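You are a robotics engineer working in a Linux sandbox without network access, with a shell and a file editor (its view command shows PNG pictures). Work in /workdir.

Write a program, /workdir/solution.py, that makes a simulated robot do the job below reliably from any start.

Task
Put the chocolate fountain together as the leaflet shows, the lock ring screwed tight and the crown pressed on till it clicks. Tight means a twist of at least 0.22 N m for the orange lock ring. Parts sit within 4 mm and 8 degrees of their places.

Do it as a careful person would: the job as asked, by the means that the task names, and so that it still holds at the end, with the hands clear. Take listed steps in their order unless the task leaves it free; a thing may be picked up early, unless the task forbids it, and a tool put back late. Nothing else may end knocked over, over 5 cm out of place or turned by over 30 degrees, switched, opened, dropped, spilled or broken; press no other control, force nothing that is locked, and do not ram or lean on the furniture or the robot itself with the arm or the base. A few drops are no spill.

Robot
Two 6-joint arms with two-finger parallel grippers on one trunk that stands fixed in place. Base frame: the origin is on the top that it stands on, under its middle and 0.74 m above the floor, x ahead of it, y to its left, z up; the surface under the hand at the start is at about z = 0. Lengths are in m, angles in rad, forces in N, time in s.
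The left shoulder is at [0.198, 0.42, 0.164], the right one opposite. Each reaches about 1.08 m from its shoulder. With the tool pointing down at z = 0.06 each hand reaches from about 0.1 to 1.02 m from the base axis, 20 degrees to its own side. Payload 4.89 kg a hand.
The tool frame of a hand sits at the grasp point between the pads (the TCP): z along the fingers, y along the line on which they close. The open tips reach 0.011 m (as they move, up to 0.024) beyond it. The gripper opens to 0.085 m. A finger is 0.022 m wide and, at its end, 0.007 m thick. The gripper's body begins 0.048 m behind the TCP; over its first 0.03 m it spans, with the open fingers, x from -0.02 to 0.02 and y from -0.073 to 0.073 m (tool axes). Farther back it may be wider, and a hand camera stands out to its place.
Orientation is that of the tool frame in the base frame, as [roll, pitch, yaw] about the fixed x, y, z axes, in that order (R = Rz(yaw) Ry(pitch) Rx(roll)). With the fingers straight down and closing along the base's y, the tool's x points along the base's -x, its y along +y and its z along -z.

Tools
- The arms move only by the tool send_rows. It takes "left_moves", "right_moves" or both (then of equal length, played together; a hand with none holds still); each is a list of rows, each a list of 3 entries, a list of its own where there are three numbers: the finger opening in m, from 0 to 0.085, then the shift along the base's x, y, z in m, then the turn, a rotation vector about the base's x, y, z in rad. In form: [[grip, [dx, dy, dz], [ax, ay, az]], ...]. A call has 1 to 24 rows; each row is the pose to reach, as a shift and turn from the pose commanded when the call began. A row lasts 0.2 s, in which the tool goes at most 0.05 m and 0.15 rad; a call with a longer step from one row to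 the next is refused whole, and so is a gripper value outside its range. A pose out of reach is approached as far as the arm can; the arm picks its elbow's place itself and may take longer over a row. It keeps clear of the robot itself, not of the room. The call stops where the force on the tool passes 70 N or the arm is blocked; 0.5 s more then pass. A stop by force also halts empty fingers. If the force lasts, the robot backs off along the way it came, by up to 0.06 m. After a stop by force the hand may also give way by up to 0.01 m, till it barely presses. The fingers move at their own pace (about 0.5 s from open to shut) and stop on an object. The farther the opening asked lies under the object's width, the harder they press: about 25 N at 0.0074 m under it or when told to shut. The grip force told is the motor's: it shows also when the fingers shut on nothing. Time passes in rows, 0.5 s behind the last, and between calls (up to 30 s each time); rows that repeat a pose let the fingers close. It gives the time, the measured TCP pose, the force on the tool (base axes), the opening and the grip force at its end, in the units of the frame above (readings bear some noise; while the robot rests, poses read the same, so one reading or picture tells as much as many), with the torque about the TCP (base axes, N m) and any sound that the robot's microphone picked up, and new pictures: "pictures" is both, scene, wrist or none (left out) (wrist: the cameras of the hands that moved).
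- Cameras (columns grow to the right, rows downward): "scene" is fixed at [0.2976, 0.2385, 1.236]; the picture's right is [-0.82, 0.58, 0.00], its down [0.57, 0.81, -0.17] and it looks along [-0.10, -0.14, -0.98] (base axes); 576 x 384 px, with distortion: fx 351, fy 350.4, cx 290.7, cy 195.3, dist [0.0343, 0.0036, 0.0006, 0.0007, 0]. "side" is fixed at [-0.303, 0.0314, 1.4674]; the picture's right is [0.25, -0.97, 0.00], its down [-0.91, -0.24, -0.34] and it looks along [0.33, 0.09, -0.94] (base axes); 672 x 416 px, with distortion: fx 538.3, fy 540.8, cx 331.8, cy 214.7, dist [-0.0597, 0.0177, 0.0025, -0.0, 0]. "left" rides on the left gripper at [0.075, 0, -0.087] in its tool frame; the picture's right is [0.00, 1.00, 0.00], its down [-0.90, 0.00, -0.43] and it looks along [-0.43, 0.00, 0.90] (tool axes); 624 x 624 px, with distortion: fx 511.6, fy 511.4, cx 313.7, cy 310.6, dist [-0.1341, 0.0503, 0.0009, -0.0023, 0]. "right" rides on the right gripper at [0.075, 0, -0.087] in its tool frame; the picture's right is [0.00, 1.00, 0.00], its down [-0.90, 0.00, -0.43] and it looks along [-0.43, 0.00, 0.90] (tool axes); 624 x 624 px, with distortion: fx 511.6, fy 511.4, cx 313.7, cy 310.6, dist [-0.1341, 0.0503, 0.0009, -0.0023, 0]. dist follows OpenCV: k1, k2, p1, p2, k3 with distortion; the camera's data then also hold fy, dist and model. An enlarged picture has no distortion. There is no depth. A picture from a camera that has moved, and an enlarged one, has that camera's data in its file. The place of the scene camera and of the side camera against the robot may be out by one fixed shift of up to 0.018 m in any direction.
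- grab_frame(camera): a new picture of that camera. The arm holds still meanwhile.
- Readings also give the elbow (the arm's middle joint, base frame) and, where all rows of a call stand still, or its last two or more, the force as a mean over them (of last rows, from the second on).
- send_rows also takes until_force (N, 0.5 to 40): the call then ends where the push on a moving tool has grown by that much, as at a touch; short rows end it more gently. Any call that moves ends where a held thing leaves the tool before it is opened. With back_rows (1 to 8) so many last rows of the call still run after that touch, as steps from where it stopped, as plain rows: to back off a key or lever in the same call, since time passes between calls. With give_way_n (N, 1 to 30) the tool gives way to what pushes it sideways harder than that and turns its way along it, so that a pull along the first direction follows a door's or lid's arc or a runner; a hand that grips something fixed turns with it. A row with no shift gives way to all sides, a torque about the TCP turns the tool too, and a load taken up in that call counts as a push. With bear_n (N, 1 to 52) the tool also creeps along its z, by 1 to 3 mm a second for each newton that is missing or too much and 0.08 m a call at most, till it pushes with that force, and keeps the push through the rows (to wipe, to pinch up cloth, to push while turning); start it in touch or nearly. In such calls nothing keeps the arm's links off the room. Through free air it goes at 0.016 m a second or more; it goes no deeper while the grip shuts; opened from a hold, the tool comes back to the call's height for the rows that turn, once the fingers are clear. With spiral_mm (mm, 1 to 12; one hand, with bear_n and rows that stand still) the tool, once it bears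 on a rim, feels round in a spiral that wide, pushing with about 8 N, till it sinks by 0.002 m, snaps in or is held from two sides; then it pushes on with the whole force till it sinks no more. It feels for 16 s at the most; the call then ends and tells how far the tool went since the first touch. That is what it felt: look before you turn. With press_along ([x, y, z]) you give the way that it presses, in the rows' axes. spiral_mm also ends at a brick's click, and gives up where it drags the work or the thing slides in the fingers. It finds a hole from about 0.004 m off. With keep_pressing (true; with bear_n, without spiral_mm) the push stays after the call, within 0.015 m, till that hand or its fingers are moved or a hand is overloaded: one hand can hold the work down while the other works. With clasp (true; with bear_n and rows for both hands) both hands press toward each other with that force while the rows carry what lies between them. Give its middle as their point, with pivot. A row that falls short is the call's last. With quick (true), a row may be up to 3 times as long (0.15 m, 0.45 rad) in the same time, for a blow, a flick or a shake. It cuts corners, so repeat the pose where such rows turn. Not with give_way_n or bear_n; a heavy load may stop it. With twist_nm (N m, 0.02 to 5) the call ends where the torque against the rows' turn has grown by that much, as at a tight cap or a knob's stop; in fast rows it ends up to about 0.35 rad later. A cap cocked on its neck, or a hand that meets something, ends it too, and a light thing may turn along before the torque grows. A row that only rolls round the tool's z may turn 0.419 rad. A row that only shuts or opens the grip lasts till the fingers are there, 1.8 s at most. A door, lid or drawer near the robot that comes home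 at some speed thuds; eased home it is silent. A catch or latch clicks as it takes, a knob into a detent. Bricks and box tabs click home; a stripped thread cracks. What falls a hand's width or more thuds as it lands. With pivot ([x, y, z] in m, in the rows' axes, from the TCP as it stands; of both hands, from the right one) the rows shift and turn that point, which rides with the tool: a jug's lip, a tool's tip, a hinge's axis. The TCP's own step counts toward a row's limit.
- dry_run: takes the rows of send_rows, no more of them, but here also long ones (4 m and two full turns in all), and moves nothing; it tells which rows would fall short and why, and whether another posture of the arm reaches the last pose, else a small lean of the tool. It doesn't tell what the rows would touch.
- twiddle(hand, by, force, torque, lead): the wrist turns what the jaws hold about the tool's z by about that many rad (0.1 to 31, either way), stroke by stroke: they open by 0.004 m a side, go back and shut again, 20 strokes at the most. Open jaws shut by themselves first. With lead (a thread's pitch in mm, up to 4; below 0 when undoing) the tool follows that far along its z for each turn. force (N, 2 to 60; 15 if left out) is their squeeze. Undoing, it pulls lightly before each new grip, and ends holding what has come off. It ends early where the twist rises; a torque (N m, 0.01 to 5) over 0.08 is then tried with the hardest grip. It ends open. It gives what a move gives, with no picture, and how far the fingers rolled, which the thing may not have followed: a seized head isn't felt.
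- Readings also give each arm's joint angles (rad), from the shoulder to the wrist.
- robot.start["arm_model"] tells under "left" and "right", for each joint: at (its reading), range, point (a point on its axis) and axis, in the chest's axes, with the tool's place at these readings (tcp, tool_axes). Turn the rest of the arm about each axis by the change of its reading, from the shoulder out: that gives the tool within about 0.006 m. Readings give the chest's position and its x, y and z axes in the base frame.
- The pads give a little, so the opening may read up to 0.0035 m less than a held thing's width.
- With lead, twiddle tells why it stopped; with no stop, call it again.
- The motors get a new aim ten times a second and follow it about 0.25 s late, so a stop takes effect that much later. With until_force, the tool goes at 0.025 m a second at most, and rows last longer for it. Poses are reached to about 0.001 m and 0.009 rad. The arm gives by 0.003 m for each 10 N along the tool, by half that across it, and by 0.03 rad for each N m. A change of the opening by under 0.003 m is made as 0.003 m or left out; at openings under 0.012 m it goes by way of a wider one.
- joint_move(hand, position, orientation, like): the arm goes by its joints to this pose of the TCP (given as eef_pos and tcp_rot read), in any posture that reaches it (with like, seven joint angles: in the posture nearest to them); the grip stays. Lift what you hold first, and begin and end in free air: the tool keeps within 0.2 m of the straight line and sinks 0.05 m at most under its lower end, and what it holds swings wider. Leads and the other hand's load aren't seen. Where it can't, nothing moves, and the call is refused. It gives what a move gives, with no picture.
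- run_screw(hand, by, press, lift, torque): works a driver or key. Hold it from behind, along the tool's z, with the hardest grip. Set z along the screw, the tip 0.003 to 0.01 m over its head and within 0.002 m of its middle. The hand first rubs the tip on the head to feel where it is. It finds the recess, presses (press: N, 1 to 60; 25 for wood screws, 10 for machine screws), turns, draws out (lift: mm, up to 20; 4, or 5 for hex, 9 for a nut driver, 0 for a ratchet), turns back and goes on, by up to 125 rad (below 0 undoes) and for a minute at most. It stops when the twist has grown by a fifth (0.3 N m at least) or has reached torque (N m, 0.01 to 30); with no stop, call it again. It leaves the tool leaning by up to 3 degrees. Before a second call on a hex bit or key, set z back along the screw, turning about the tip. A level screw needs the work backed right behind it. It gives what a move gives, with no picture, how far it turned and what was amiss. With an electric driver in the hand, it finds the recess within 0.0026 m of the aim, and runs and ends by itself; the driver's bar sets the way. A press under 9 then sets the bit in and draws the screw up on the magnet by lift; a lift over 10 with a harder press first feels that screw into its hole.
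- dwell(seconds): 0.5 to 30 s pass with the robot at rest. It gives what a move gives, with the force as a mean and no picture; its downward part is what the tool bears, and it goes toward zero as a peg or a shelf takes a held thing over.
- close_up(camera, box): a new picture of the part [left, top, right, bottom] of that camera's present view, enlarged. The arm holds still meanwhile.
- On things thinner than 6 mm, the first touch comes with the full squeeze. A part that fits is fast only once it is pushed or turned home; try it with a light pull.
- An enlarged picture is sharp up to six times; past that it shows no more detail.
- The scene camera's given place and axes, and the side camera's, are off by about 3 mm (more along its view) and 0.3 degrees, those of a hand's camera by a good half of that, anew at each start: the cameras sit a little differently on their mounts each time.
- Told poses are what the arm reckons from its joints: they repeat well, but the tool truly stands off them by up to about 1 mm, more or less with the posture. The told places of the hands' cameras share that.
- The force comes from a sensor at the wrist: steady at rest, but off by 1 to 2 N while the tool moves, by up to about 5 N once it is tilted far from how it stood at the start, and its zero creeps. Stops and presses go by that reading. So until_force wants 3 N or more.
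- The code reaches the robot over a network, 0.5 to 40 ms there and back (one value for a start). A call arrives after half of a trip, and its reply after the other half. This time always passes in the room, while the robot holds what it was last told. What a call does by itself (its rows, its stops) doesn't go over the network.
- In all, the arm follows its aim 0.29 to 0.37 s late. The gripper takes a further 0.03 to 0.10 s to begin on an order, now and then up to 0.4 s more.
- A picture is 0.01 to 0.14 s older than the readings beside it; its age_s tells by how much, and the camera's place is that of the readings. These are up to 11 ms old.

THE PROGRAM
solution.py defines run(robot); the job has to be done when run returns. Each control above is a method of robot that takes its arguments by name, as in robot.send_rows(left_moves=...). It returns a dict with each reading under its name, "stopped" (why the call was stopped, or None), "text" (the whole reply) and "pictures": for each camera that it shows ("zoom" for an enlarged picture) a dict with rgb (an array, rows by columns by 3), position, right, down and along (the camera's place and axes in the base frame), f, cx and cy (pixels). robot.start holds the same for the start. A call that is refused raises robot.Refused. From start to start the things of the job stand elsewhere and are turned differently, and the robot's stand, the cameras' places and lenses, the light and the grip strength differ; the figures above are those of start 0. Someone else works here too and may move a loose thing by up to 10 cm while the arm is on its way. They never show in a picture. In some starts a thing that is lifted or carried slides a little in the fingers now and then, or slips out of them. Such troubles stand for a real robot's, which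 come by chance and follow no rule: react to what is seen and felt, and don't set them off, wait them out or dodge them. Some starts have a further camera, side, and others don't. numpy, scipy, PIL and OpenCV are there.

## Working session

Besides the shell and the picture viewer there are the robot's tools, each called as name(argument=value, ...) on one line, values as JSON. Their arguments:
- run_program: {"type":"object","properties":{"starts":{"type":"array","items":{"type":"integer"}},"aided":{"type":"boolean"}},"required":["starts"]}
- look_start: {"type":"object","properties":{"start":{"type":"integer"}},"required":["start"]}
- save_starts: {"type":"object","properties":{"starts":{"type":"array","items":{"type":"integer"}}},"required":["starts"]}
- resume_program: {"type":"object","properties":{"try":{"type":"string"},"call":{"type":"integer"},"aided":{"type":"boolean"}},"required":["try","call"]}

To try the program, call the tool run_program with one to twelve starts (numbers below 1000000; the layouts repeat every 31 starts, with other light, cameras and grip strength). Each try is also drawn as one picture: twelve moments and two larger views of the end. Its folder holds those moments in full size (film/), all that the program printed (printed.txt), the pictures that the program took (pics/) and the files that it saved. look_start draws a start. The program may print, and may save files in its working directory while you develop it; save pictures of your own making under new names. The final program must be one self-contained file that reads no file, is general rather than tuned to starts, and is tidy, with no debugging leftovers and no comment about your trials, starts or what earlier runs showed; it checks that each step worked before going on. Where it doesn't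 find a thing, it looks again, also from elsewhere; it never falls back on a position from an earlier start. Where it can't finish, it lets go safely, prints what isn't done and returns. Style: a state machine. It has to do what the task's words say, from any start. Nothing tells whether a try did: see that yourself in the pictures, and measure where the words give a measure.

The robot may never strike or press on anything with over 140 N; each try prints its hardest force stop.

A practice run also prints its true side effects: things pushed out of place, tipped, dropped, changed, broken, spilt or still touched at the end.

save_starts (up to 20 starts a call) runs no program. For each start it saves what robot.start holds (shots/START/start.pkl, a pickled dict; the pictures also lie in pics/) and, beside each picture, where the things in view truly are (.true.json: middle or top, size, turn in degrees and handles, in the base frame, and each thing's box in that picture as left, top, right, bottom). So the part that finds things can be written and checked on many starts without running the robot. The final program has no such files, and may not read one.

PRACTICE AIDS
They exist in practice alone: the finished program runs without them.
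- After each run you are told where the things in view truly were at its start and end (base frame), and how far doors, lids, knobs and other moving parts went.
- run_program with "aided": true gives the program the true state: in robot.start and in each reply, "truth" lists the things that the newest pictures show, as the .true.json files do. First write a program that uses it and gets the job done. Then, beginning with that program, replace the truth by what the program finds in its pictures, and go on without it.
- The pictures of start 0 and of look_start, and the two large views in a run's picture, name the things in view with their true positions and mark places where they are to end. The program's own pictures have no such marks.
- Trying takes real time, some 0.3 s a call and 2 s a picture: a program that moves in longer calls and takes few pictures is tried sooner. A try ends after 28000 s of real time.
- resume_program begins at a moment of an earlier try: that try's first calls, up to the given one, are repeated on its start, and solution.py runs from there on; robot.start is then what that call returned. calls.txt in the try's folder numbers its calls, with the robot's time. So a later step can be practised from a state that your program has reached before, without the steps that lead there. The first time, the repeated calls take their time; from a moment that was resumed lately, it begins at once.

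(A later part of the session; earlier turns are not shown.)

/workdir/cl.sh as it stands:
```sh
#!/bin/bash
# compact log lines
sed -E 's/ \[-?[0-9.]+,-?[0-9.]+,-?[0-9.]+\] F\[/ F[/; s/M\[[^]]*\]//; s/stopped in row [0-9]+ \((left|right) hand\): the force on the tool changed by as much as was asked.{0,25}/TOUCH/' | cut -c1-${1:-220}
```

run_program(starts=[8,628,17,25,18,29,2], aided=true)

```text
start 8: the program ran to its end; ended at 517 s after 187 calls; force stops 0; side effects: none; picture: runs/042_start8/film.png
truly, at the start (base frame, m): fountain base middle [0.407, 0.215, 0.046], turned -88.0 degrees; fountain basin middle [0.369, 0.45, 0.016], turned 16.0 degrees; white auger middle [0.404, -0.026, 0.082], turned -97.0 degrees; fountain column middle [0.501, -0.088, 0.071], turned 15.0 degrees; large tier middle [0.281, -0.038, 0.018], turned 3.0 degrees; medium tier middle [0.382, -0.301, 0.017], turned 133.0 degrees; small tier middle [0.116, -0.058, 0.015], turned -75.0 degrees; orange lock ring middle [0.179, 0.486, 0.007], turned 5.0 degrees; purple crown middle [0.234, 0.216, 0.012], turned 139.0 degrees; leaflet middle [0.666, 0.233, 0.133], turned -82.0 degrees; drying block middle [0.409, 0.01, 0.015], turned -97.0 degrees; milk pan middle [0.68, -0.36, 0.049], turned -90.0 degrees
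truly, at the end (base frame, m): fountain base middle [0.406, 0.214, 0.046], turned -88.0 degrees; fountain basin middle [0.407, 0.215, 0.071], turned -28.0 degrees; white auger middle [0.406, 0.214, 0.134], turned -67.0 degrees; fountain column middle [0.406, 0.214, 0.143], turned 45.0 degrees; large tier middle [0.406, 0.214, 0.121], turned 33.0 degrees; medium tier middle [0.406, 0.214, 0.154], turned 178.0 degrees; small tier middle [0.406, 0.214, 0.184], turned -16.0 degrees; orange lock ring middle [0.406, 0.214, 0.084], turned -79.0 degrees; purple crown middle [0.406, 0.214, 0.216], turned 153.0 degrees
['off column', 'off column']
basin: fitted, +0.6 mm from its seat, leaning by 0.3 degrees
lock ring: screwed tight with 0.42 N m, -0.3 mm from its seat, leaning by 0.9 degrees
auger: fitted, +0.1 mm from its seat, leaning by 5.5 degrees
INJECT off column call 103
column: fitted, +0.7 mm from its seat, leaning by 0.3 degrees
large tier: fitted, +0.7 mm from its seat, leaning by 0.8 degrees
medium tier: fitted, +0.6 mm from its seat, leaning by 0.2 degrees
small tier: fitted, +0.7 mm from its seat, leaning by 0.3 degrees
crown: clicked home, +0.1 mm from its seat, leaning by 0.3 degrees
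The fountain is put together.

start 628: the program ran to its end; ended at 629 s after 210 calls; force stops 0; side effects: none; picture: runs/042_start628/film.png
truly, at the start (base frame, m): fountain base middle [0.407, 0.215, 0.046], turned -88.0 degrees; fountain basin middle [0.369, 0.45, 0.016], turned 16.0 degrees; white auger middle [0.404, -0.026, 0.082], turned -97.0 degrees; fountain column middle [0.501, -0.088, 0.071], turned 15.0 degrees; large tier middle [0.281, -0.038, 0.018], turned 3.0 degrees; medium tier middle [0.382, -0.301, 0.017], turned 133.0 degrees; small tier middle [0.116, -0.058, 0.015], turned -75.0 degrees; orange lock ring middle [0.179, 0.486, 0.007], turned 5.0 degrees; purple crown middle [0.234, 0.216, 0.012], turned 139.0 degrees; drying block middle [0.409, 0.01, 0.015], turned -97.0 degrees; milk pan middle [0.68, -0.36, 0.049], turned -90.0 degrees; leaflet middle [0.666, 0.233, 0.133], turned -82.0 degrees
truly, at the end (base frame, m): fountain base middle [0.407, 0.214, 0.046], turned -89.0 degrees; fountain basin middle [0.407, 0.214, 0.071], turned -27.0 degrees; white auger middle [0.411, 0.225, 0.135], turned -58.0 degrees; fountain column middle [0.502, -0.087, 0.071], turned 79.0 degrees; large tier middle [0.281, -0.038, 0.018], turned 3.0 degrees; medium tier middle [0.382, -0.301, 0.017], turned 133.0 degrees; small tier middle [0.116, -0.058, 0.015], turned -75.0 degrees; orange lock ring middle [0.407, 0.214, 0.084], turned -83.0 degrees; purple crown middle [0.234, 0.216, 0.012], turned 139.0 degrees
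['jam column', 'jam column']
basin: fitted, +0.4 mm from its seat, leaning by 0.1 degrees
lock ring: screwed tight with 0.44 N m, -0.7 mm from its seat, leaning by 0.7 degrees
auger: fitted, +0.3 mm from its seat, leaning by 6.1 degrees
INJECT jam column call 113
column: it stuck 14 mm above its seat
auger: fitted, +1.0 mm from its seat, leaning by 0.6 degrees
INJECT jam column call 138
column: it stuck 33 mm above its seat
auger: it does not sit in its place
auger: it is not where it was
auger: it is not on the fountain
auger: can't find the auger
auger: the left camera does not get round the fountain
auger: the left camera does not get round the fountain
auger: the left camera does not get round the fountain
auger: the left camera does not get round the fountain
auger: the left camera does not get round the fountain
auger: the left camera does not get round the fountain
auger: the left camera does not get round the fountain
auger: the left camera does not get round the fountain
auger: the left camera does not get round the fountain
Not done: auger, column, large tier, medium tier, small tier, crown

start 17: the program ran to its end; ended at 624 s after 235 calls; force stops 0; side effects: none; picture: runs/042_start17/film.png
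truly, at the start (base frame, m): fountain base middle [0.378, 0.142, 0.046], turned 104.0 degrees; fountain basin middle [0.294, 0.385, 0.016], turned -13.0 degrees; white auger middle [0.442, -0.09, 0.082], turned -80.0 degrees; fountain column middle [0.514, -0.251, 0.071], turned -89.0 degrees; large tier middle [0.301, -0.072, 0.018], turned -89.0 degrees; medium tier middle [0.385, -0.278, 0.017], turned 6.0 degrees; small tier middle [0.164, -0.127, 0.015], turned -9.0 degrees; purple crown middle [0.357, 0.548, 0.012], turned 144.0 degrees; drying block middle [0.436, -0.055, 0.015], turned -80.0 degrees; leaflet middle [0.66, 0.183, 0.133], turned -75.0 degrees; milk pan middle [0.68, -0.41, 0.049], turned -90.0 degrees
truly, at the end (base frame, m): fountain base middle [0.377, 0.143, 0.046], turned 100.0 degrees; fountain basin middle [0.377, 0.143, 0.071], turned -63.0 degrees; white auger middle [0.377, 0.143, 0.134], turned -65.0 degrees; fountain column middle [0.377, 0.144, 0.143], turned -45.0 degrees; large tier middle [0.377, 0.144, 0.121], turned -60.0 degrees; medium tier middle [0.377, 0.144, 0.155], turned 36.0 degrees; small tier middle [0.377, 0.144, 0.184], turned -9.0 degrees; orange lock ring middle [0.377, 0.143, 0.084], turned -92.0 degrees; purple crown middle [0.377, 0.144, 0.216], turned 69.0 degrees
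['astray column']
basin: fitted, +0.1 mm from its seat, leaning by 0.2 degrees
lock ring: screwed tight with 0.37 N m, -0.8 mm from its seat, leaning by 0.9 degrees
auger: fitted, +1.1 mm from its seat, leaning by 4.6 degrees
column: fitted, -0.1 mm from its seat, leaning by 0.1 degrees
INJECT astray column call 113
column: injected astray
auger: fitted, +0.1 mm from its seat, leaning by 0.3 degrees
column: fitted, -0.0 mm from its seat, leaning by 0.1 degrees
large tier: fitted, +0.9 mm from its seat, leaning by 0.7 degrees
medium tier: fitted, +0.7 mm from its seat, leaning by 0.4 degrees
small tier: fitted, +0.7 mm from its seat, leaning by 0.4 degrees
crown: clicked home, -0.0 mm from its seat, leaning by 0.3 degrees
The fountain is put together.

start 25: the program ran to its end; ended at 732 s after 264 calls; force stops 0; side effects: none; picture: runs/042_start25/film.png
truly, at the start (base frame, m): fountain base middle [0.31, 0.128, 0.046], turned 80.0 degrees; fountain basin middle [0.288, 0.344, 0.016], turned -166.0 degrees; white auger middle [0.507, -0.035, 0.082], turned -63.0 degrees; fountain column middle [0.474, -0.114, 0.071], turned 3.0 degrees; large tier middle [0.234, -0.104, 0.018], turned 5.0 degrees; medium tier middle [0.372, -0.325, 0.017], turned 67.0 degrees; small tier middle [0.105, -0.256, 0.015], turned -155.0 degrees; orange lock ring middle [0.133, 0.231, 0.007], turned 7.0 degrees; purple crown middle [0.514, 0.442, 0.012], turned 59.0 degrees; drying block middle [0.49, -0.003, 0.015], turned -63.0 degrees; leaflet middle [0.708, 0.058, 0.133], turned -90.0 degrees; milk pan middle [0.68, -0.41, 0.049], turned -90.0 degrees
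truly, at the end (base frame, m): fountain base middle [0.31, 0.128, 0.046], turned 80.0 degrees; fountain basin middle [0.31, 0.128, 0.071], turned 164.0 degrees; white auger middle [0.31, 0.128, 0.134], turned -64.0 degrees; fountain column middle [0.31, 0.128, 0.143], turned 57.0 degrees; large tier middle [0.31, 0.128, 0.121], turned 19.0 degrees; medium tier middle [0.31, 0.128, 0.154], turned 97.0 degrees; small tier middle [0.31, 0.128, 0.184], turned -155.0 degrees; orange lock ring middle [0.31, 0.128, 0.084], turned -1.0 degrees; purple crown middle [0.31, 0.128, 0.216], turned 14.0 degrees
['jam column', 'jam column']
basin: the fingers met something on their way down
basin: it is not where it was
basin: fitted, +0.5 mm from its seat, leaning by 0.1 degrees
lock ring: screwed tight with 0.41 N m, -0.5 mm from its seat, leaning by 0.8 degrees
auger: fitted, -0.1 mm from its seat, leaning by 5.5 degrees
INJECT jam column call 117
column: it stuck 14 mm above its seat
auger: fitted, +1.9 mm from its seat, leaning by 1.1 degrees
INJECT jam column call 142
column: it stuck 13 mm above its seat
auger: fitted, +1.5 mm from its seat, leaning by 0.9 degrees
column: fitted, +0.6 mm from its seat, leaning by 0.2 degrees
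large tier: fitted, +1.2 mm from its seat, leaning by 0.4 degrees
medium tier: fitted, +0.9 mm from its seat, leaning by 0.7 degrees
small tier: fitted, +1.5 mm from its seat, leaning by 0.7 degrees
crown: clicked home, +0.4 mm from its seat, leaning by 0.2 degrees
The fountain is put together.

start 18: the program ran to its end; ended at 685 s after 276 calls; force stops 0; side effects: none; picture: runs/042_start18/film.png
truly, at the start (base frame, m): fountain base middle [0.332, 0.053, 0.046], turned -79.0 degrees; fountain basin middle [0.478, 0.297, 0.016], turned 135.0 degrees; white auger middle [0.483, -0.272, 0.082], turned -79.0 degrees; fountain column middle [0.543, -0.385, 0.019], turned -153.0 degrees; large tier middle [0.327, -0.142, 0.018], turned -101.0 degrees; medium tier middle [0.503, -0.473, 0.017], turned 123.0 degrees; small tier middle [0.118, -0.236, 0.015], turned 81.0 degrees; orange lock ring middle [0.155, 0.089, 0.007], turned 62.0 degrees; purple crown middle [0.148, 0.263, 0.012], turned 150.0 degrees; leaflet middle [0.671, -0.137, 0.133], turned -85.0 degrees; milk pan middle [0.68, -0.61, 0.049], turned -90.0 degrees; drying block middle [0.476, -0.236, 0.015], turned -79.0 degrees
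truly, at the end (base frame, m): fountain base middle [0.332, 0.053, 0.046], turned -79.0 degrees; fountain basin middle [0.332, 0.052, 0.071], turned 135.0 degrees; white auger middle [0.331, 0.053, 0.134], turned -34.0 degrees; fountain column middle [0.332, 0.053, 0.143], turned -10.0 degrees; large tier middle [0.332, 0.053, 0.121], turned -105.0 degrees; medium tier middle [0.332, 0.053, 0.154], turned -162.0 degrees; small tier middle [0.332, 0.053, 0.184], turned 80.0 degrees; orange lock ring middle [0.332, 0.053, 0.084], turned 40.0 degrees; purple crown middle [0.332, 0.053, 0.216], turned 149.0 degrees
['astray column']
basin: fitted, -0.8 mm from its seat, leaning by 0.2 degrees
lock ring: screwed tight with 0.38 N m, -0.9 mm from its seat, leaning by 0.9 degrees
auger: fitted, +1.3 mm from its seat, leaning by 1.1 degrees
column: fitted, -0.5 mm from its seat, leaning by 0.1 degrees
INJECT astray column call 135
column: injected astray
auger: fitted, -0.8 mm from its seat, leaning by 0.2 degrees
column: fitted, -0.3 mm from its seat, leaning by 0.1 degrees
large tier: the right arm was stopped: stopped in row 5 (right hand): the held thing left the tool; the commanded pose is now the measured one
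large tier: fitted, -0.2 mm from its seat, leaning by 0.7 degrees
medium tier: fitted, -0.3 mm from its seat, leaning by 0.2 degrees
small tier: fitted, -0.3 mm from its seat, leaning by 0.2 degrees
crown: it stuck 11 mm above its seat
crown: clicked home, -0.0 mm from its seat, leaning by 0.4 degrees
The fountain is put together.

start 29: the program ran to its end; ended at 909 s after 327 calls; force stops 0; side effects: none; picture: runs/042_start29/film.png
truly, at the start (base frame, m): fountain base middle [0.074, 0.172, 0.046], turned 99.0 degrees; fountain basin middle [0.33, 0.457, 0.016], turned 70.0 degrees; white auger middle [0.41, -0.114, 0.082], turned -76.0 degrees; fountain column middle [0.344, 0.062, 0.071], turned 128.0 degrees; large tier middle [0.176, -0.054, 0.018], turned 50.0 degrees; medium tier middle [0.362, -0.259, 0.017], turned 176.0 degrees; small tier middle [0.185, -0.296, 0.015], turned -132.0 degrees; orange lock ring middle [0.149, 0.511, 0.007], turned -171.0 degrees; purple crown middle [0.453, 0.25, 0.012], turned 168.0 degrees; leaflet middle [0.647, 0.204, 0.133], turned -94.0 degrees; milk pan middle [0.63, -0.41, 0.049], turned -90.0 degrees; drying block middle [0.401, -0.079, 0.015], turned -76.0 degrees
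truly, at the end (base frame, m): fountain base middle [0.074, 0.171, 0.046], turned 98.0 degrees; fountain basin middle [0.074, 0.171, 0.071], turned 40.0 degrees; white auger middle [0.075, 0.171, 0.134], turned -18.0 degrees; fountain column middle [0.074, 0.171, 0.143], turned -143.0 degrees; large tier middle [0.074, 0.171, 0.121], turned 20.0 degrees; medium tier middle [0.074, 0.171, 0.155], turned -154.0 degrees; small tier middle [0.074, 0.171, 0.184], turned 124.0 degrees; orange lock ring middle [0.074, 0.171, 0.084], turned 60.0 degrees; purple crown middle [0.074, 0.171, 0.217], turned -162.0 degrees
['jam column', 'jam column']
basin: the right arm finds no way
basin: fitted, -0.1 mm from its seat, leaning by 0.2 degrees
lock ring: screwed tight with 0.35 N m, -0.4 mm from its seat, leaning by 0.8 degrees
auger: fitted, +1.3 mm from its seat, leaning by 0.8 degrees
INJECT jam column call 154
column: it stuck 33 mm above its seat
auger: fitted, -0.2 mm from its seat, leaning by 0.1 degrees
INJECT jam column call 179
column: it stuck 13 mm above its seat
auger: fitted, -0.5 mm from its seat, leaning by 0.2 degrees
column: fitted, +0.6 mm from its seat, leaning by 0.3 degrees
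large tier: fitted, +0.3 mm from its seat, leaning by 0.2 degrees
medium tier: fitted, +0.2 mm from its seat, leaning by 0.5 degrees
small tier: fitted, +0.3 mm from its seat, leaning by 0.4 degrees
crown: the right arm finds no way
crown: the right arm finds no way
crown: the right arm finds no way
crown: the right arm finds no way
crown: the right arm finds no way
crown: the right arm finds no way
crown: the right arm finds no way
crown: the right arm finds no way
crown: the right arm finds no way
crown: the right arm finds no way
crown: the right arm finds no way
crown: the right arm finds no way
crown: the right arm finds no way
Not done: crown

start 2: the program ran to its end; ended at 675 s after 245 calls; force stops 0; side effects: none; picture: runs/042_start2/film.png
truly, at the start (base frame, m): fountain base middle [0.283, 0.055, 0.046], turned -95.0 degrees; fountain basin middle [0.053, 0.217, 0.016], turned 127.0 degrees; white auger middle [0.388, -0.153, 0.082], turned -98.0 degrees; fountain column middle [0.399, 0.235, 0.071], turned 121.0 degrees; large tier middle [0.233, -0.141, 0.018], turned -94.0 degrees; medium tier middle [0.458, -0.318, 0.017], turned -31.0 degrees; small tier middle [0.253, -0.344, 0.015], turned 18.0 degrees; orange lock ring middle [0.327, 0.351, 0.007], turned -168.0 degrees; purple crown middle [0.389, 0.549, 0.012], turned 147.0 degrees; milk pan middle [0.63, -0.46, 0.049], turned -90.0 degrees; leaflet middle [0.588, 0.14, 0.133], turned -79.0 degrees; drying block middle [0.393, -0.118, 0.015], turned -98.0 degrees
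truly, at the end (base frame, m): fountain base middle [0.282, 0.056, 0.046], turned -95.0 degrees; fountain basin middle [0.282, 0.056, 0.071], turned 142.0 degrees; white auger middle [0.283, 0.056, 0.134], turned -83.0 degrees; fountain column middle [0.283, 0.056, 0.143], turned 90.0 degrees; large tier middle [0.282, 0.056, 0.121], turned -79.0 degrees; medium tier middle [0.283, 0.056, 0.154], turned -17.0 degrees; small tier middle [0.282, 0.056, 0.184], turned 78.0 degrees; orange lock ring middle [0.282, 0.056, 0.084], turned 140.0 degrees; purple crown middle [0.283, 0.056, 0.216], turned 57.0 degrees
['astray column']
basin: the fingers met something on their way down
basin: it is not where it was
basin: fitted, +0.3 mm from its seat, leaning by 0.0 degrees
lock ring: screwed tight with 0.35 N m, -0.2 mm from its seat, leaning by 0.7 degrees
auger: fitted, -0.4 mm from its seat, leaning by 0.4 degrees
column: fitted, +0.3 mm from its seat, leaning by 0.2 degrees
INJECT astray column call 122
column: injected astray
auger: fitted, -1.0 mm from its seat, leaning by 0.4 degrees
column: fitted, +0.3 mm from its seat, leaning by 0.1 degrees
large tier: fitted, +0.8 mm from its seat, leaning by 0.9 degrees
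medium tier: fitted, +0.5 mm from its seat, leaning by 0.3 degrees
small tier: fitted, +1.1 mm from its seat, leaning by 0.4 degrees
crown: clicked home, +0.3 mm from its seat, leaning by 0.1 degrees
The fountain is put together.
```

```bash
cd /workdir && awk '/== inspect small/{c++} c>=1' runs/042_start29/log.txt | head -36 | ./cl.sh 200; echo; awk '/== insert column/{c++} c>=2' runs/042_start628/log.txt | grep -v "^  [0-9]* t=.*pictures" | head -70 | ./cl.sh 180
```

```text
== inspect small tier t=776.7 call=268 cpu=147 
  269 t=780.5  r15 [58,[-77.5,25.4,64.6]]  -> [0.2,190.1,335.9] F[2.3,0.0,-0.2]  w0.0576 g0.0  
  270 t=781.3  r1 [58,[0.0,0.0,0.0]] {'pictures': 'wrist'} -> [0.2,190.0,336.0] F[2.4,0.0,-0.3]  w0.0576 g0.1  
   fit#76 match_fountain fountain e=0.84 c=0.79 d=0.31 p=[ 74.3 171.    0. ] moved=[-0.2  0.5  0. ] lean=0.0 true_err [0.3 0.  0. ] tilt 0
   fit#77 measure_fitted small tier e=0.83 c=0.77 d=0.49 p=[ 74.2 171.1 169.3] moved=[-0.2  0.6  0.3] lean=0.4 true_err [0.2 0.2 0.3] tilt 0
PRINT small tier: fitted, +0.3 mm from its seat, leaning by 0.4 degrees
== choose small tier t=781.3 call=270 cpu=148 
  271 t=801.2  l13 [72,[-241.0,93.1,192.2]]  -> [193.4,751.0,600.5] F[-0.2,0.2,0.7]  w0.072 g0.0  
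== approach crown t=801.2 call=271 cpu=164 right tilt -9 gap 0.012 at [0.457 0.245 0.027] spot None
  272 t=806.4  r21 [65,[456.4,55.2,-224.3]]  -> [456.2,245.1,111.5] F[0.4,0.5,0.6]  w0.0657 g0.0  
  273 t=807.2  r1 [65,[0.0,0.0,0.0]] {'pictures': 'wrist'} -> [456.3,245.2,111.9] F[0.5,0.5,0.5]  w0.0657 g0.1  
   fit#78 locate_resting crown e=0.73 c=0.90 d=0.24 p=[453.2 249.9  -0. ] moved=[-1.6  1.7 -0. ] lean=0.0 true_err [ 0.2 -0.1 -0. ] tilt 0
== reach crown t=807.2 call=273 cpu=165 
  274 t=809.0  r5 [65,[-1.4,1.7,-53.2]]  -> [455.0,247.4,59.0] F[0.8,0.6,0.7]  w0.0657 g0.1  
  275 t=811.4  r9 [65,[-0.1,-0.5,-32.3]] {'until_force': 5} -> [454.5,246.8,26.3] F[0.3,1.2,1.3]  w0.0657 g0.3  
  276 t=812.3  r1 [65,[0.0,0.0,0.0]] {'pictures': 'wrist'} -> [454.5,246.8,26.5] F[0.3,0.8,1.0]  w0.0657 g0.1  
   fit#79 locate_resting crown e=0.92 c=0.80 d=0.37 p=[453.6 250.   -0. ] moved=[0.4 0.1 0. ] lean=0.0 true_err [ 0.6  0.  -0. ] tilt 0
== grasp crown t=812.3 call=276 cpu=165 
  277 t=814.3  r2 [0,[0.0,0.0,0.0]]  -> [454.5,246.8,26.7] F[0.7,1.2,0.6]  w0.0405 g40.4  
  278 t=816.4  r7 [0,[0.0,0.0,35.0]]  -> [454.6,246.7,61.3] F[1.0,0.6,-0.4]  w0.0405 g40.5  
  279 t=818.0  r5 [0,[-0.1,0.1,50.4]]  -> [454.8,246.6,111.6] F[1.1,1.2,-0.8]  w0.0405 g41.0  
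== carry crown t=818.0 call=279 cpu=165 
  280 t=821.4  r12 [0,[-351.9,-92.1,149.1]]  -> [102.9,154.3,260.8] F[1.6,0.6,-0.1]  w0.0405 g40.5  
== align crown t=821.4 call=280 cpu=165 
  281 t=822.2  r1 [0,[0.0,0.0,0.0]] {'pictures': 'wrist'} -> [103.1,154.4,260.8] F[1.8,0.7,-0.1]  w0.0405 g40.9  
   fit#80 measure_hold crown e=0.81 c=0.78 d=0.43 p=[100.5 156.  234.1] moved=[-0.   0.1 -0. ] lean=0.3 true_err [ 0.4 -1.   0.1] tilt 1
   fit#81 match_fountain fountain e=0.76 c=0.64 d=0.19 p=[ 74.5 170.5   0. ] moved=[ 0.2 -0.5  0. ] lean=0.0 true_err [ 0.5 -0.5  0. ] tilt 0
== insert crown t=822.2 call=281 cpu=166 
  282 t=824.5  r6 [0,[-25.8,14.5,-12.1]]  -> [77.4,169.7,248.5] F[1.1,1.1,0.5]  w0.0405 g41.0  
  283 t=826.3  r6 [0,[-0.1,-0.8,-12.8]] {'until_force': 5} -> [77.0,168.5,235.3] F[1.2,1.5,0.4]  w0.0405 g40.6  
  284 t=828.8  r9 [0,[0.3,0.4,-7.6]] {'until_force': 12} -> [77.4,169.2,231.5] F[0.7,0.0,6.9]  w0.0405 g40.1  
  285 t=830.4  r2 [65,[0.0,0.0,0.0]]  -> [77.4,169.1,231.8] F[1.1,0.9,0.5]  w0.066 g0.0  
  286 t=832.2  r6 [65,[0.0,0.0,60.0]]  -> [77.5,168.6,288.0] F[1.5,1.0,-0.3]  w0.066 g0.2  
== inspect crown t=832.2 call=286 cpu=166 
  287 t=835.2  r11 [65,[-77.6,21.5,79.3]]  -> [-0.7,190.1,367.8] F[2.0,0.2,-0.4]  w0.066 g0.0  
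  288 t=836.0  r1 [65,[0.0,0.0,0.0]] {'pictures': 'wrist'} -> [-0.7,190.0,367.8] F[1.9,0.3,-0.3]  w0.066 g0.0  

== insert column t=422.7 call=138 cpu=76 
  139 t=425.6  l4 [0,[13.3,14.6,-2.0]]  -> [409.9,217.8,365.3] F[-0.9,-1.6,-0.4]  w0.0209 g40.1  
  140 t=427.9  l8 [0,[-0.1,0.3,-20.4]] {'until_force': 5} -> [409.6,218.3,344.4] F[-0.5,-1.6,-0.1]  w0.0209 g39.7  
  141 t=430.3  l9 [0,[-0.4,-1.6,-27.5]] {'until_force': 5} -> [409.3,216.5,317.5] F[-0.1,-1.8,0.2]  w0.0209 g39.8  
  142 t=433.8  l14 [0,[-0.1,0.1,-46.3]] {'until_force': 5} -> [408.4,216.4,270.5] F[-0.3,-1.8,-0.8]  w0.0209 g39.8  
  143 t=435.8  l14 [0,[0.8,0.3,-45.6]] {'until_force': 5} -> [409.4,216.6,254.2] F[0.6,-1.2,1.2]  w0.0209 g39.9 TOUCHli 
  144 t=453.1  l3 [0,[0.0,0.0,0.0]] {'bear_n': 8,'spiral_mm': 4,'press_along': [0,0,-1]} -> [406.8,212.9,252.7] F[1.0,-1.0,5.5]  w0.0209 g39.4  {'the left tool went since the first
  145 t=454.1  l9 [0,[0.2,-0.1,-27.8]] {'until_force': 5} -> [406.5,212.8,252.7] F[0.9,-0.3,0.9]  w0.0209 g39.8 TOUCHli 
PRINT column: it stuck 33 mm above its seat
== recover column t=454.1 call=145 cpu=76 
  146 t=457.2  l12 [0,[0.0,0.0,124.2]]  -> [405.9,213.3,376.6] F[0.7,-1.0,-0.9]  w0.0209 g39.8  
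== set_down column t=457.2 call=146 cpu=76 
  147 t=460.5  l13 [0,[96.4,-299.0,-143.7]]  -> [502.9,-86.3,232.9] F[0.2,-1.4,-0.5]  w0.0209 g39.8  
   fit#41 measure_hold column e=0.91 c=0.00 d=0.49 p=[ 493.8 -102.6   72.1] moved=[ -7.5 -13.9 -13.1] lean=6.2 true_err [-0.4  0.2 -0.3] tilt 6
  149 t=463.6  l5 [0,[-1.8,-0.9,-31.0]]  -> [500.1,-86.9,202.0] F[-0.1,-1.0,-0.2]  w0.0209 g40.3  
  150 t=466.3  l10 [0,[1.0,-0.2,-31.9]] {'until_force': 5} -> [501.4,-86.7,170.2] F[0.0,-0.8,-0.3]  w0.0209 g39.6  
  151 t=469.1  l12 [0,[-0.3,-0.4,-11.1]] {'until_force': 3} -> [501.6,-87.1,162.0] F[0.1,-1.0,1.6]  w0.0209 g39.8 TOUCHl 
  152 t=470.4  l2 [48,[0.0,0.0,0.0]]  -> [501.5,-87.1,162.0] F[0.1,-1.5,0.9]  w0.0472 g0.1  
  153 t=472.2  l6 [48,[0.0,0.0,60.0]]  -> [501.1,-86.5,221.5] F[0.5,-1.1,0.8]  w0.0472 g0.1  
== choose column t=472.2 call=153 cpu=77 
== inspect auger t=472.2 call=153 cpu=77 
  154 t=475.5  l13 [48,[-39.5,356.7,75.6]]  -> [461.3,269.5,297.6] F[0.2,-2.4,-0.3]  w0.0472 g0.0  
   fit#42 match_fountain fountain e=0.68 c=0.67 d=0.31 p=[407.1 214.7   0.1] moved=[-0.4  0.4  0.1] lean=0.0 true_err [0.1 0.7 0.1] tilt 0
   fit#43 measure_fitted auger e=0.77 c=-0.02 d=0.92 p=[406.8 214.4  57.4] moved=[-0.6  0.  -0.6] lean=7.9 true_err [-1.1 -0.8 -3. ] tilt 9
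  156 t=482.1  l15 [48,[-109.9,-1.0,-0.6]]  -> [351.6,269.2,296.6] F[-0.5,-1.6,0.0]  w0.0472 g0.0  
   fit#44 match_fountain fountain e=0.73 c=0.56 d=0.28 p=[406.9 214.5   0.2] moved=[-0.2 -0.2  0.2] lean=0.0 true_err [-0.1  0.5  0.2] tilt 0
   fit#45 measure_fitted auger e=0.33 c=0.17 d=0.94 p=[406.7 214.4  57.2] moved=[-0.4 -0.3 -0.8] lean=4.2 true_err [ 1.1 -9.2 -2.8] tilt 9
  158 t=489.2  l18 [48,[1.6,-110.7,0.3]]  -> [353.1,158.2,297.7] F[-1.1,-0.2,0.6]  w0.0472 g0.0  
   fit#46 match_fountain fountain e=0.68 c=0.54 d=0.29 p=[407.3 213.8   0.1] moved=[ 0.3 -0.6  0.1] lean=0.0 true_err [ 0.3 -0.2  0.1] tilt 0
   fit#47 measure_fitted auger e=0.43 c=0.38 d=1.03 p=[407.  213.8  58.8] moved=[ 0.1 -0.7  0.8] lean=5.2 true_err [-10.4 -13.6  -1.3] tilt 9
PRINT auger: it does not sit in its place
== recover auger t=490.0 call=159 cpu=83 
  160 t=492.9  l2 [48,[0.0,0.0,0.0]]  -> [353.3,158.2,297.4] F[-0.9,-0.5,0.6]  w0.0472 g0.1  
  161 t=494.9  l7 [48,[0.0,0.0,85.0]]  -> [353.3,158.2,382.3] F[-0.9,-0.4,0.3]  w0.0472 g0.0  
== choose auger t=494.9 call=161 cpu=83 
== approach auger t=494.9 call=161 cpu=84 left tilt 9 gap 0.012 at [0.412 0.232 0.215] spot None
  162 t=499.1  l11 [34,[59.1,73.3,-82.1]]  -> [412.1,231.2,299.8] F[-0.6,-1.6,1.1]  w0.0344 g0.0  
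   fit#48 match_fountain fountain e=0.79 c=0.81 d=0.25 p=[407.2 214.2   0.2] moved=[-0.1  0.4  0.2] lean=0.0 true_err [0.2 0.2 0.2] tilt 0
   fit#49 measure_fitted auger e=0.49 c=0.32 d=1.66 p=[406.8 214.   67.9] moved=[-0.5  0.2  9.9] lean=0.4 true_err [ -4.  -10.6   8.1] tilt 9
PRINT auger: it is not where it was
== recover auger t=499.9 call=163 cpu=86 
  164 t=502.6  l2 [34,[0.0,0.0,0.0]]  -> [412.5,231.4,300.3] F[-0.3,-1.4,1.2]  w0.0344 g0.0  
== inspect auger t=502.6 call=164 cpu=86 
  165 t=505.4  l10 [34,[-72.1,-57.1,-3.2]]  -> [340.5,174.2,297.2] F[-1.0,-0.9,0.1]  w0.0344 g0.1  
   fit#50 match_fountain fountain e=0.68 c=0.54 d=0.29 p=[407.2 213.9   0. ] moved=[ 0.  -0.4  0. ] lean=0.0 true_err [ 0.2 -0.1  0. ] tilt 0
   fit#51 measure_fitted auger e=0.36 c=0.26 d=0.94 p=[407.  213.5  56.9] moved=[-0.2 -0.7 -1.1] lean=5.0 true_err [-6.6 -5.4 -3.1] tilt 9
  167 t=511.3  l15 [34,[106.4,-26.7,-0.1]]  -> [446.6,147.7,296.5] F[0.2,-0.7,0.0]  w0.0344 g0.0  
   fit#52 match_fountain fountain e=0.73 c=0.81 d=0.30 p=[407.2 213.9   0. ] moved=[-0.  0.  0.] lean=0.0 true_err [ 0.2 -0.1  0. ] tilt 0
   fit#53 measure_fitted auger e=0.46 c=0.50 d=0.95 p=[406.8 213.5  58.4] moved=[-0.5 -0.4  0.4] lean=6.7 true_err [ 2.  -5.3 -1.9] tilt 9
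  169 t=517.9  l17 [34,[-62.0,107.1,18.6]]  -> [384.7,254.2,315.3] F[0.1,-1.7,0.8]  w0.0344 g0.0  
  170 t=521.9  l17 [34,[-17.5,26.8,-18.2]]  -> [367.7,281.7,297.4] F[-0.4,-2.3,0.4]  w0.0344 g0.0  
   fit#54 match_fountain fountain e=0.71 c=0.69 d=0.28 p=[406.9 214.6   0.1] moved=[-0.3  0.7  0.1] lean=0.0 true_err [-0.1  0.6  0.1] tilt 0
   fit#55 measure_fitted auger e=0.53 c=0.53 d=0.96 p=[406.3 214.1  57.8] moved=[-0.9  0.2 -0.2] lean=8.6 true_err [ 1.1 -1.2 -2.8] tilt 9
PRINT auger: it is not on the fountain
== search auger t=522.8 call=171 cpu=91 
  172 t=528.3  l10 [34,[-45.1,-46.0,152.1]]  -> [322.4,235.7,449.2] F[-0.4,-0.4,0.5]  w0.0344 g0.0  
  174 t=535.5  r15 [85,[-194.6,256.8,49.8]]  -> [288.1,-295.8,458.5] F[0.6,-1.0,-0.4]  w0.0853 g0.0  
  176 t=541.7  l10 [34,[-19.7,253.1,10.2]]  -> [302.2,488.6,460.0] F[0.0,-1.2,0.1]  w0.0344 g0.1  
  178 t=547.7  r11 [85,[-38.6,350.4,-8.8]]  -> [250.2,54.4,449.9] F[-0.4,-0.9,-0.6]  w0.0853 g0.1  
  180 t=553.7  r12 [85,[177.8,201.8,-146.4]]  -> [428.2,256.2,303.3] F[-0.3,-1.1,0.1]  w0.0853 g0.0  
   fit#56 locate_resting auger e=0.19 c=-0.07 d=0.89 p=[448.7 289.9   6. ] moved=[ -9.5 -13.4  -0.3] lean=0.0 true_err [ 37.7  64.9 -53.8] tilt 9
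  182 t=558.9  r13 [85,[-252.9,-170.5,146.3]]  -> [174.8,85.6,449.9] F[-0.1,-0.7,-0.2]  w0.0853 g0.0  
  184 t=564.6  r10 [85,[224.7,-200.8,8.8]]  -> [399.7,-115.3,458.6] F[0.8,-0.4,-0.4]  w0.0853 g0.1  
  186 t=569.3  r7 [85,[-0.0,169.7,-8.7]]  -> [399.6,54.5,449.3] F[-0.3,-1.0,0.2]  w0.0853 g0.1  
  188 t=575.0  r13 [85,[15.0,231.8,-203.6]]  -> [414.8,286.3,246.3] F[-0.4,-1.2,-0.5]  w0.0853 g0.1  
   fit#57 locate_resting auger e=0.20 c=-0.07 d=1.17 p=[435.6 413.5   7.9] moved=[14.  11.4  3.9] lean=90.0 true_err [  12.9  114.2 -127.1] tilt 9
   fit#58 locate_resting auger e=0.17 c=-0.03 d=0.70 p=[408.7 252.1   7.9] moved=[  2.2  -2.5 -22.6] lean=90.0 true_err [   5.   102.  -127.1] tilt 9
  190 t=579.6  r10 [85,[-53.9,-87.6,212.2]]  -> [361.4,198.9,458.5] F[0.2,0.0,0.3]  w0.0853 g0.0  
  192 t=584.8  r6 [85,[112.9,-113.6,-8.7]]  -> [473.4,84.9,449.5] F[0.3,-1.2,0.0]  w0.0853 g0.0  
  194 t=589.9  r8 [85,[13.1,-49.4,-146.0]]  -> [486.7,35.7,303.6] F[0.0,-1.6,-0.2]  w0.0853 g0.0  
```

```bash
cd /workdir && cat src/30_room.py; sed -n 60,245p src/50_table.py
```

```text
# --------------------------------------------------------------------------------------- the room and paths

LEAFLET_WIDTH, LEAFLET_DEPTH = 0.42, 0.193
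LEAFLET_TOP = np.array([0.153, 0.0, 0.265])     # the upper edge of its leaning face, from the lower one
CLUTTER_HEIGHT = 0.16       # nothing loose on the table is taller


@dataclass
class Room:
    """What an arm has to keep clear of, apart from itself."""
    other_arm: tuple            # its capsules
    posts: np.ndarray           # upright cylinders on the table: x, y, radius, height
    leaflet: Pose               # the middle of its lower edge, x pointing away from the robot; or None
    bounds: np.ndarray          # the least and the greatest x and y

    def gaps(self, centres, radii):
        """The least gap (n,) between spheres and the things on the table or the walls."""
        gap = np.minimum(centres[..., :2] - self.bounds[0], self.bounds[1] - centres[..., :2]).min(axis=-1)
        if len(self.posts):
            beside = length(centres[..., None, :2] - self.posts[:, :2]) - self.posts[:, 2]
            above = centres[..., None, 2] - self.posts[:, 3]
            outside = np.hypot(np.maximum(beside, 0), np.maximum(above, 0))
            gap = np.minimum(gap, (outside + np.minimum(np.maximum(beside, above), 0)).min(axis=-1))
        if self.leaflet is not None:
            x, y, z = np.moveaxis(self.leaflet.inward(centres), -1, 0)
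            face = (z * LEAFLET_TOP[0] - x * LEAFLET_TOP[2]) / length(LEAFLET_TOP)
            sides = [face, -x, x - LEAFLET_DEPTH, z - LEAFLET_TOP[2], np.abs(y) - LEAFLET_WIDTH / 2]
            gap = np.minimum(gap, np.max(sides, axis=0) - 0.008)
        return (gap - radii).min(axis=1)

    def spare(self, spheres, mast, other_arm, things):
        """The room (n,) that spheres have beyond these margins."""
        return np.min([gaps_to_capsules(*spheres, MAST) - mast, gaps_to_capsules(*spheres, self.other_arm) - other_arm,
                       self.gaps(*spheres) - things], axis=0)


class Planner:
    """Tells how much room one arm has in given postures, and finds paths between them."""

    LINK_MARGIN = 0.033
    SHUN = 0.15                 # the joints keep this far from a shunned posture

    def __init__(self, kinematics, shunned, room, hand_room, opening, load=None):
        """The hand's room lacks those things that the hand is meant to work on."""
        self.kinematics, self.shunned, self.room, self.hand_room = kinematics, shunned, room, hand_room
        self.hand = hand_spheres(opening)
        self.load = np.zeros((0, 4)) if load is None else load

    def clearance(self, q):
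        """The room to spare (n,) beyond the needed margins; below zero, a posture is not allowed."""
        spare = np.full(len(q), -1.0)
        valid = np.flatnonzero(~np.isnan(q[:, 0]))
        for first in range(0, len(valid), 400):
            rows = valid[first:first + 400]
            spare[rows] = self._clearance(q[rows])
        return spare

    def _clearance(self, q):
        places, axes, own = self.kinematics.forward(q)
        hand, load = ((places[:, None] + np.einsum("nij,kj->nki", axes, spheres[:, :3]), spheres[:, 3])
                      for spheres in (self.hand, self.load))
        wrist = beads(own, [6, 7], 5)
        links = beads(own, [2, 3, 4, 5], 7)
        gaps = [gaps_to_capsules(*hand, own, [0, 3, 4]) - 0.03,
                gaps_to_capsules(*hand, own, [1]) - 0.045,
                gaps_to_capsules(*hand, own, [2]) - 0.022,
                gaps_to_capsules(*wrist, own, slice(0, 4)) - 0.045,
                (hand[0][..., 2] - hand[1])[:, hand[1] > 0.015].min(axis=1) - 0.008,
                (wrist[0][..., 2] - wrist[1]).min(axis=1) - 0.045]
        gaps += [self.hand_room.spare(hand, mast=0.008, other_arm=0.048, things=0.005),
                 self.room.spare(wrist, mast=0.035, other_arm=0.052, things=0.03),
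                 self.room.spare(links, mast=0.045, other_arm=0.052, things=self.LINK_MARGIN)]
        gaps += [0.1 * (length(q - posture) - self.SHUN) for posture in self.shunned]
        if len(self.load):
            gaps += [gaps_to_capsules(*load, own, slice(0, 5)) - 0.02,
                     self.hand_room.spare(load, mast=0.0, other_arm=0.02, things=0.004)]
        return np.min(gaps, axis=0)

    def clearance_of(self, poses):
        return self.clearance(self.kinematics.solve_poses(poses))

    def barred(self, a, b):
        """Does something by the arm's foot keep its shoulder from swinging between the postures a and b?"""
        headings = np.arange(-np.pi, np.pi, 0.03)
        shoulders = beads(self.kinematics.forward(np.outer(headings, np.eye(6)[0]))[2], [2], 7)
        blocked = headings[self.room.gaps(*shoulders) < self.LINK_MARGIN - 0.001]
        low, high = np.minimum(a[..., 0], b[..., 0]) + 0.1, np.maximum(a[..., 0], b[..., 0]) - 0.1
        return np.searchsorted(blocked, low) < np.searchsorted(blocked, high)

    def _upright_leg(self, q, height):
        """The postures on the way straight up from q to a height."""
        places, axes, _ = self.kinematics.forward(q[None])
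        rise = height - places[0, 2]
        if rise < 0.005:
            return q[None]
        steps = np.linspace(0, rise, int(rise / 0.012) + 2)[1:, None]
        leg = self.kinematics.solve(places + steps * UP, np.repeat(axes, len(steps), axis=0))
        return np.unwrap(np.vstack([q, leg]), axis=0)

    @staticmethod
    def _swing(a, b):
        weight = np.array([1.0, 1.0, 1.0, 0.6, 0.6, 0.3])
        return np.linspace(a, b, int(np.max(np.abs(b - a) * weight) / 0.025) + 2)

    def _lowest(self, q):
        places, axes, _ = self.kinematics.forward(q)
        spheres = np.vstack([self.hand, self.load])
        return (places[:, None, 2] + axes[:, 2] @ spheres[:, :3].T - spheres[:, 3]).min(axis=1)

    def route(self, start, goal):
        """Postures (n, 6) that lead up from start, across and down to goal; or None."""
        if self.barred(start, goal):
            return None
        ends = np.array([start, goal])
        near_ends = np.minimum(self.clearance(ends) - 0.003, 0.0)
        top = self.kinematics.forward(ends)[0][:, 2].max()
        legs = []
        for height in [top] + [h for h in (0.16, 0.22, 0.28, 0.34, 0.4, 0.46, 0.52) if h > top + 0.02]:
            up, down = self._upright_leg(start, height), self._upright_leg(goal, height)
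            if self.clearance(up).min() >= near_ends[0] and self.clearance(down).min() >= near_ends[1]:
                legs.append((up, down))
        legs.append((start[None], goal[None]))
        for wanted in (0.02, 0.0):
            for up, down in legs:
                across = self._swing(up[-1], down[-1])
                if self._passable(across, wanted):
                    return np.vstack([up, across, down[::-1]])
        for via in self._detours(start, goal):
            for up, down in legs[::-2]:
                first, second = self._swing(up[-1], via), self._swing(via, down[-1])
                if self._passable(first, 0.0) and self._passable(second, 0.0):
                    return np.vstack([up, first, second, down[::-1]])
        return None

    def _passable(self, q, wanted):
        """Is there the wanted room all along? Close to its ends a swing may be as tight and low as they are."""
        places = self.kinematics.forward(q)[0]
        gone = np.stack([length(places - places[end]) + 0.1 * np.abs(q - q[end]).max(axis=1) for end in (0, -1)])
        lowest = self._lowest(q)
        if np.any(lowest < np.minimum(CLUTTER_HEIGHT + 0.015, (lowest[[0, -1], None] - 0.03 + 0.5 * gone).min(axis=0))):
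            return False
        spare = self.clearance(q)
        return np.all(spare >= np.minimum(wanted, (spare[[0, -1], None] - 0.004 + 0.1 * gone).min(axis=0)))

    def _detours(self, start, goal):
        """Free and high postures to pass through, those that lengthen the way least first."""
        spread = np.array([0.7, 0.4, 0.4, 0.5, 0.4, 0.8])
        q = (start + goal) / 2 + spread * np.random.default_rng(0).normal(size=(500, 6))
        q = self.kinematics.solve(*self.kinematics.forward(q)[:2])
        q = q[self.clearance(q) > 0.02]
        q = q[self._lowest(q) > CLUTTER_HEIGHT + 0.015]
        return q[np.argsort(length(q - start) + length(q - goal))][:40]
class Workplace:
    """Both arms and what is known of the things round them."""

    # Joint angles that keep an arm out of the way: turned outward, or else drawn up high.
    BERTHS = np.array([[np.radians(heading), -0.15, elbow, elbow - 0.15, np.pi / 2, 0.0]
                       for elbow, headings in ((1.55, (-50, -35, -70)), (1.0, (-20, -90, -5, 15, 35, 50)))
                       for heading in headings])

    def __init__(self, robot):
        self.robot = robot
        self.arms = [Arm(robot, "left"), Arm(robot, "right")]
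        self.table = TableMap()
        self.leaflet = None
        self.places = {}            # the poses of the loose parts and of the base
        self.fallen = set()         # parts that have slipped out of the fingers
        self.bumps = []             # thin posts where the fingers have met something
        self.fitted = [BASE]
        self.berths = {}
        reached = np.vstack([self.spheres_of(arm, arm.joints)[0] for arm in self.arms])[:, :2]
        self.bounds = np.array([[-1.0, min(reached[:, 1].min() - 0.12, -0.72)],
                                np.maximum(reached.max(axis=0) + 0.06, [0.72, 0.65])])

    def other(self, arm):
        return self.arms[1 - self.arms.index(arm)]

    @staticmethod
    def spheres_of(arm, joints):
        """Centres and radii of spheres that cover an arm's links and its hand."""
        places, axes, capsules = arm.kinematics.forward(joints[None])
        centres, radii = beads(capsules, list(range(8)), 7)
        hand = hand_spheres(arm.opening)
        return np.vstack([centres[0], places + hand[:, :3] @ axes[0].T]), np.r_[radii, hand[:, 3]]

    def screens(self, arm, joints):
        """Spheres that can block the view of an arm in this posture: its links, the other arm and the mast."""
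        mast = beads(MAST, list(range(6)), 24)
        own = beads(arm.kinematics.forward(joints[None])[2], list(range(5)), 9)
        centres, radii = self.spheres_of(self.other(arm), self.other(arm).joints)
        return np.vstack([mast[0][0], own[0][0], centres]), np.r_[mast[1], own[1], radii]

    def on_fountain(self, pose):
        return length(flat(pose.p - self.places[BASE].p)) < 0.02

    def note_bump(self, arm):
        """Either finger may have met it."""
        for side in (-1, 1):
            x, y, z = arm.pose.outward([0, side * (arm.opening / 2 + 0.01), fingertip(arm.opening)])
            self.bumps.append((x, y, MM, z))

    def posts(self, without=()):
        """Upright cylinders (x, y, radius, height) that cover the fountain, the loose parts and the bumps."""
        posts = list(self.bumps)
        for part, pose in self.places.items():
            if part in without:
                continue
            if pose.lean > 0.3:
                spots = pose.outward(np.linspace(0, part.solid.height, 8)[:, None] * UP)
                posts += [(x, y, part.solid.radius, z + part.solid.radius) for x, y, z in spots]
            else:
                pieces = [(piece, piece.seat) for piece in self.fitted] if part is BASE else [(part, pose.p[2])]
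                posts += [(*pose.p[:2], radius, foot + height)
                          for piece, foot in pieces for radius, height in piece.solid.steps]
        return np.array(posts)

    def planner(self, arm, without=(), hold=None, opening=None, other_parked=False):
        """A planner for the arm as it is, or with another load or opening, or with the other arm parked."""
        other = self.other(arm)
        places, axes, links = other.kinematics.forward((self.berths[other] if other_parked else other.joints)[None])
        hand = hand_spheres(other.opening)
        if other.hold is not None:
            hand = np.vstack([hand, other.hold.spheres()])
        balls = (places + hand[:, :3] @ axes[0].T)[None]
        capsules = tuple(np.hstack(both) for both in zip(links, (balls, balls, hand[:, 3])))
        hold = hold or arm.hold
        rooms = [Room(capsules, self.posts(left_out), self.leaflet, self.bounds) for left_out in ((), without)]
        opening = arm.opening if opening is None else opening
        return Planner(arm.kinematics, arm.shunned, *rooms, opening, hold and hold.spheres())

    def path(self, arm, goal):
        """Tool poses that lead the arm to the goal, or None."""
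        joints = arm.kinematics.solve_poses([goal])[0]
        route = None if np.isnan(joints[0]) else self.planner(arm).route(arm.joints, joints)
        if route is None:
            return None
        places, axes, _ = arm.kinematics.forward(route)
        return [Pose(*pose) for pose in zip(places[1:-1], axes[1:-1])] + [goal]

    def travel(self, arm, goals):
        """Take the arm to the first of the goals that there is a way to, and tell which that is."""
        for goal in goals:
            path = self.path(arm, goal)
            if path:
                arm.move(path)
                return goal
        raise Setback(f"the {arm.name} arm finds no way")

    def foreseen(self, part, done=False):
        """The workplace as it will be when a part's turn has come, or when it is done."""
        later = copy(self)
        later.fitted = LEAFLET_ORDER[:LEAFLET_ORDER.index(part) + done]
        later.places = {other: pose for other, pose in self.places.items() if other not in later.fitted[1:]}
        return later

    def free_berths(self, arm):
        """The berths that the arm has a way to, and that the fountain will not grow into."""
        now, later = self.planner(arm), self.foreseen(CROWN, done=True).planner(arm)
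        free = np.minimum(now.clearance(self.BERTHS), later.clearance(self.BERTHS)) > 0.002
        return (joints for joints in self.BERTHS[free] if now.route(arm.joints, joints) is not None)

    def choose_berths(self):
        for arm in self.arms:
            self.berths[arm] = next(self.free_berths(arm), arm.joints)

    def berthings(self):
        """Set the berths in each of the possible ways in turn, the best first."""
        self.choose_berths()
        yield
        for berths in zip_longest(*(islice(self.free_berths(arm), 1, None) for arm in self.arms)):
            self.berths.update({arm: berth for arm, berth in zip(self.arms, berths) if berth is not None})
            yield

    def park(self, arm):
        if np.abs(self.berths[arm] - arm.joints).max() > 0.05:
            places, axes, _ = arm.kinematics.forward(self.berths[arm][None])
            self.travel(arm, [Pose(places[0], axes[0])])

    def park_both(self):
        """One arm may have to make way before the other can get to its best berth."""
        for arm in self.arms + self.arms[:1]:
            self.choose_berths()
            self.park(arm)

    def look(self, arm):
        """A new view from the arm's camera. The part in its hand counts as hiding what is behind it."""
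        arm.stand(1, pictures="wrist")
        camera = arm.pose.carry(arm.mount)
        robot_parts = screened(camera.p, camera.outward(arm.rays.reshape(-1, 3)), *self.screens(arm, arm.joints))
        view = arm.view(arm.unshaded() & arm.past_load() & ~arm.enlarged(robot_parts))
        self.table.note(view)
        return view

    def visible_shares(self, arm, poses, points, weights, margin=1):
        """Which share of the weighted points the camera would see from each tool pose; 0 if it can't go there."""
        joints = arm.kinematics.solve_poses(poses)
        clear = cv2.erode((arm.unshaded() & arm.past_load()).astype(np.uint8), np.ones((margin, margin))) > 0
        shares = np.zeros(len(poses))
        for i in np.flatnonzero(self.planner(arm).clearance(joints) > 0.005):
            camera = poses[i].carry(arm.mount)
            pixels = arm.lens.project(camera.inward(points))
            shown = np.flatnonzero(pick(clear, pixels) & (length(points - camera.p) < SIGHT))
            shares[i] = weights[shown][~screened(camera.p, points[shown], *self.screens(arm, joints[i]))].sum()
        return shares / weights.sum()

    def overlook(self, wanted, earlier):
        """Take a view from high up, and from elsewhere than the earlier ones, that shows most of the wanted cells."""
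        points, weights = (layer[::3, ::3][wanted[::3, ::3] > 0] for layer in (self.table.points, wanted))
        offers = []
        for arm in self.arms:
            poses = [arm.gazing(np.array([x, y, 0.0]), 0.56, yaw, slant)
                     for x in (0.1, 0.25, 0.4, 0.55) for y in np.arange(-0.5, 0.7, 0.165)
                     for yaw in np.arange(8) * np.pi / 4 for slant in (0.0, 0.35)]
            poses = [pose for pose in poses if all(length(pose.outward(arm.mount.p) - view.camera.p) > 0.08
                                                   for view in earlier)]
            shares = self.visible_shares(arm, poses, points, weights, 33)
            offers += [(share / (1 + 0.08 * arm.way_to(pose)), arm, pose)
                       for share, pose in zip(shares, poses) if share > 0]
        view = self.look_from_best(offers)
        if view is None:
            raise Setback("no camera gets to where it is needed")
        return view

    def look_from_best(self, offers):
        """A view from the best of the offered (merit, arm, tool pose) that there is a way to; or None."""
        for _, arm, pose in sorted(offers, key=lambda offer: -offer[0])[:12]:
            path = self.path(arm, pose)
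            if path:
                arm.move(path)
                return self.look(arm)
        return None

    def update_bounds(self):
        """Let the arms go as far as the table has been seen to reach, since walls may stand beyond it."""
        patches = self.table.solid_patches()[:, :2]
        if len(patches):
            self.bounds[0, 1] = min(self.bounds[0, 1], patches[:, 1].min() - 0.15)
            self.bounds[1] = np.maximum(self.bounds[1], patches.max(axis=0) + 0.03)
```

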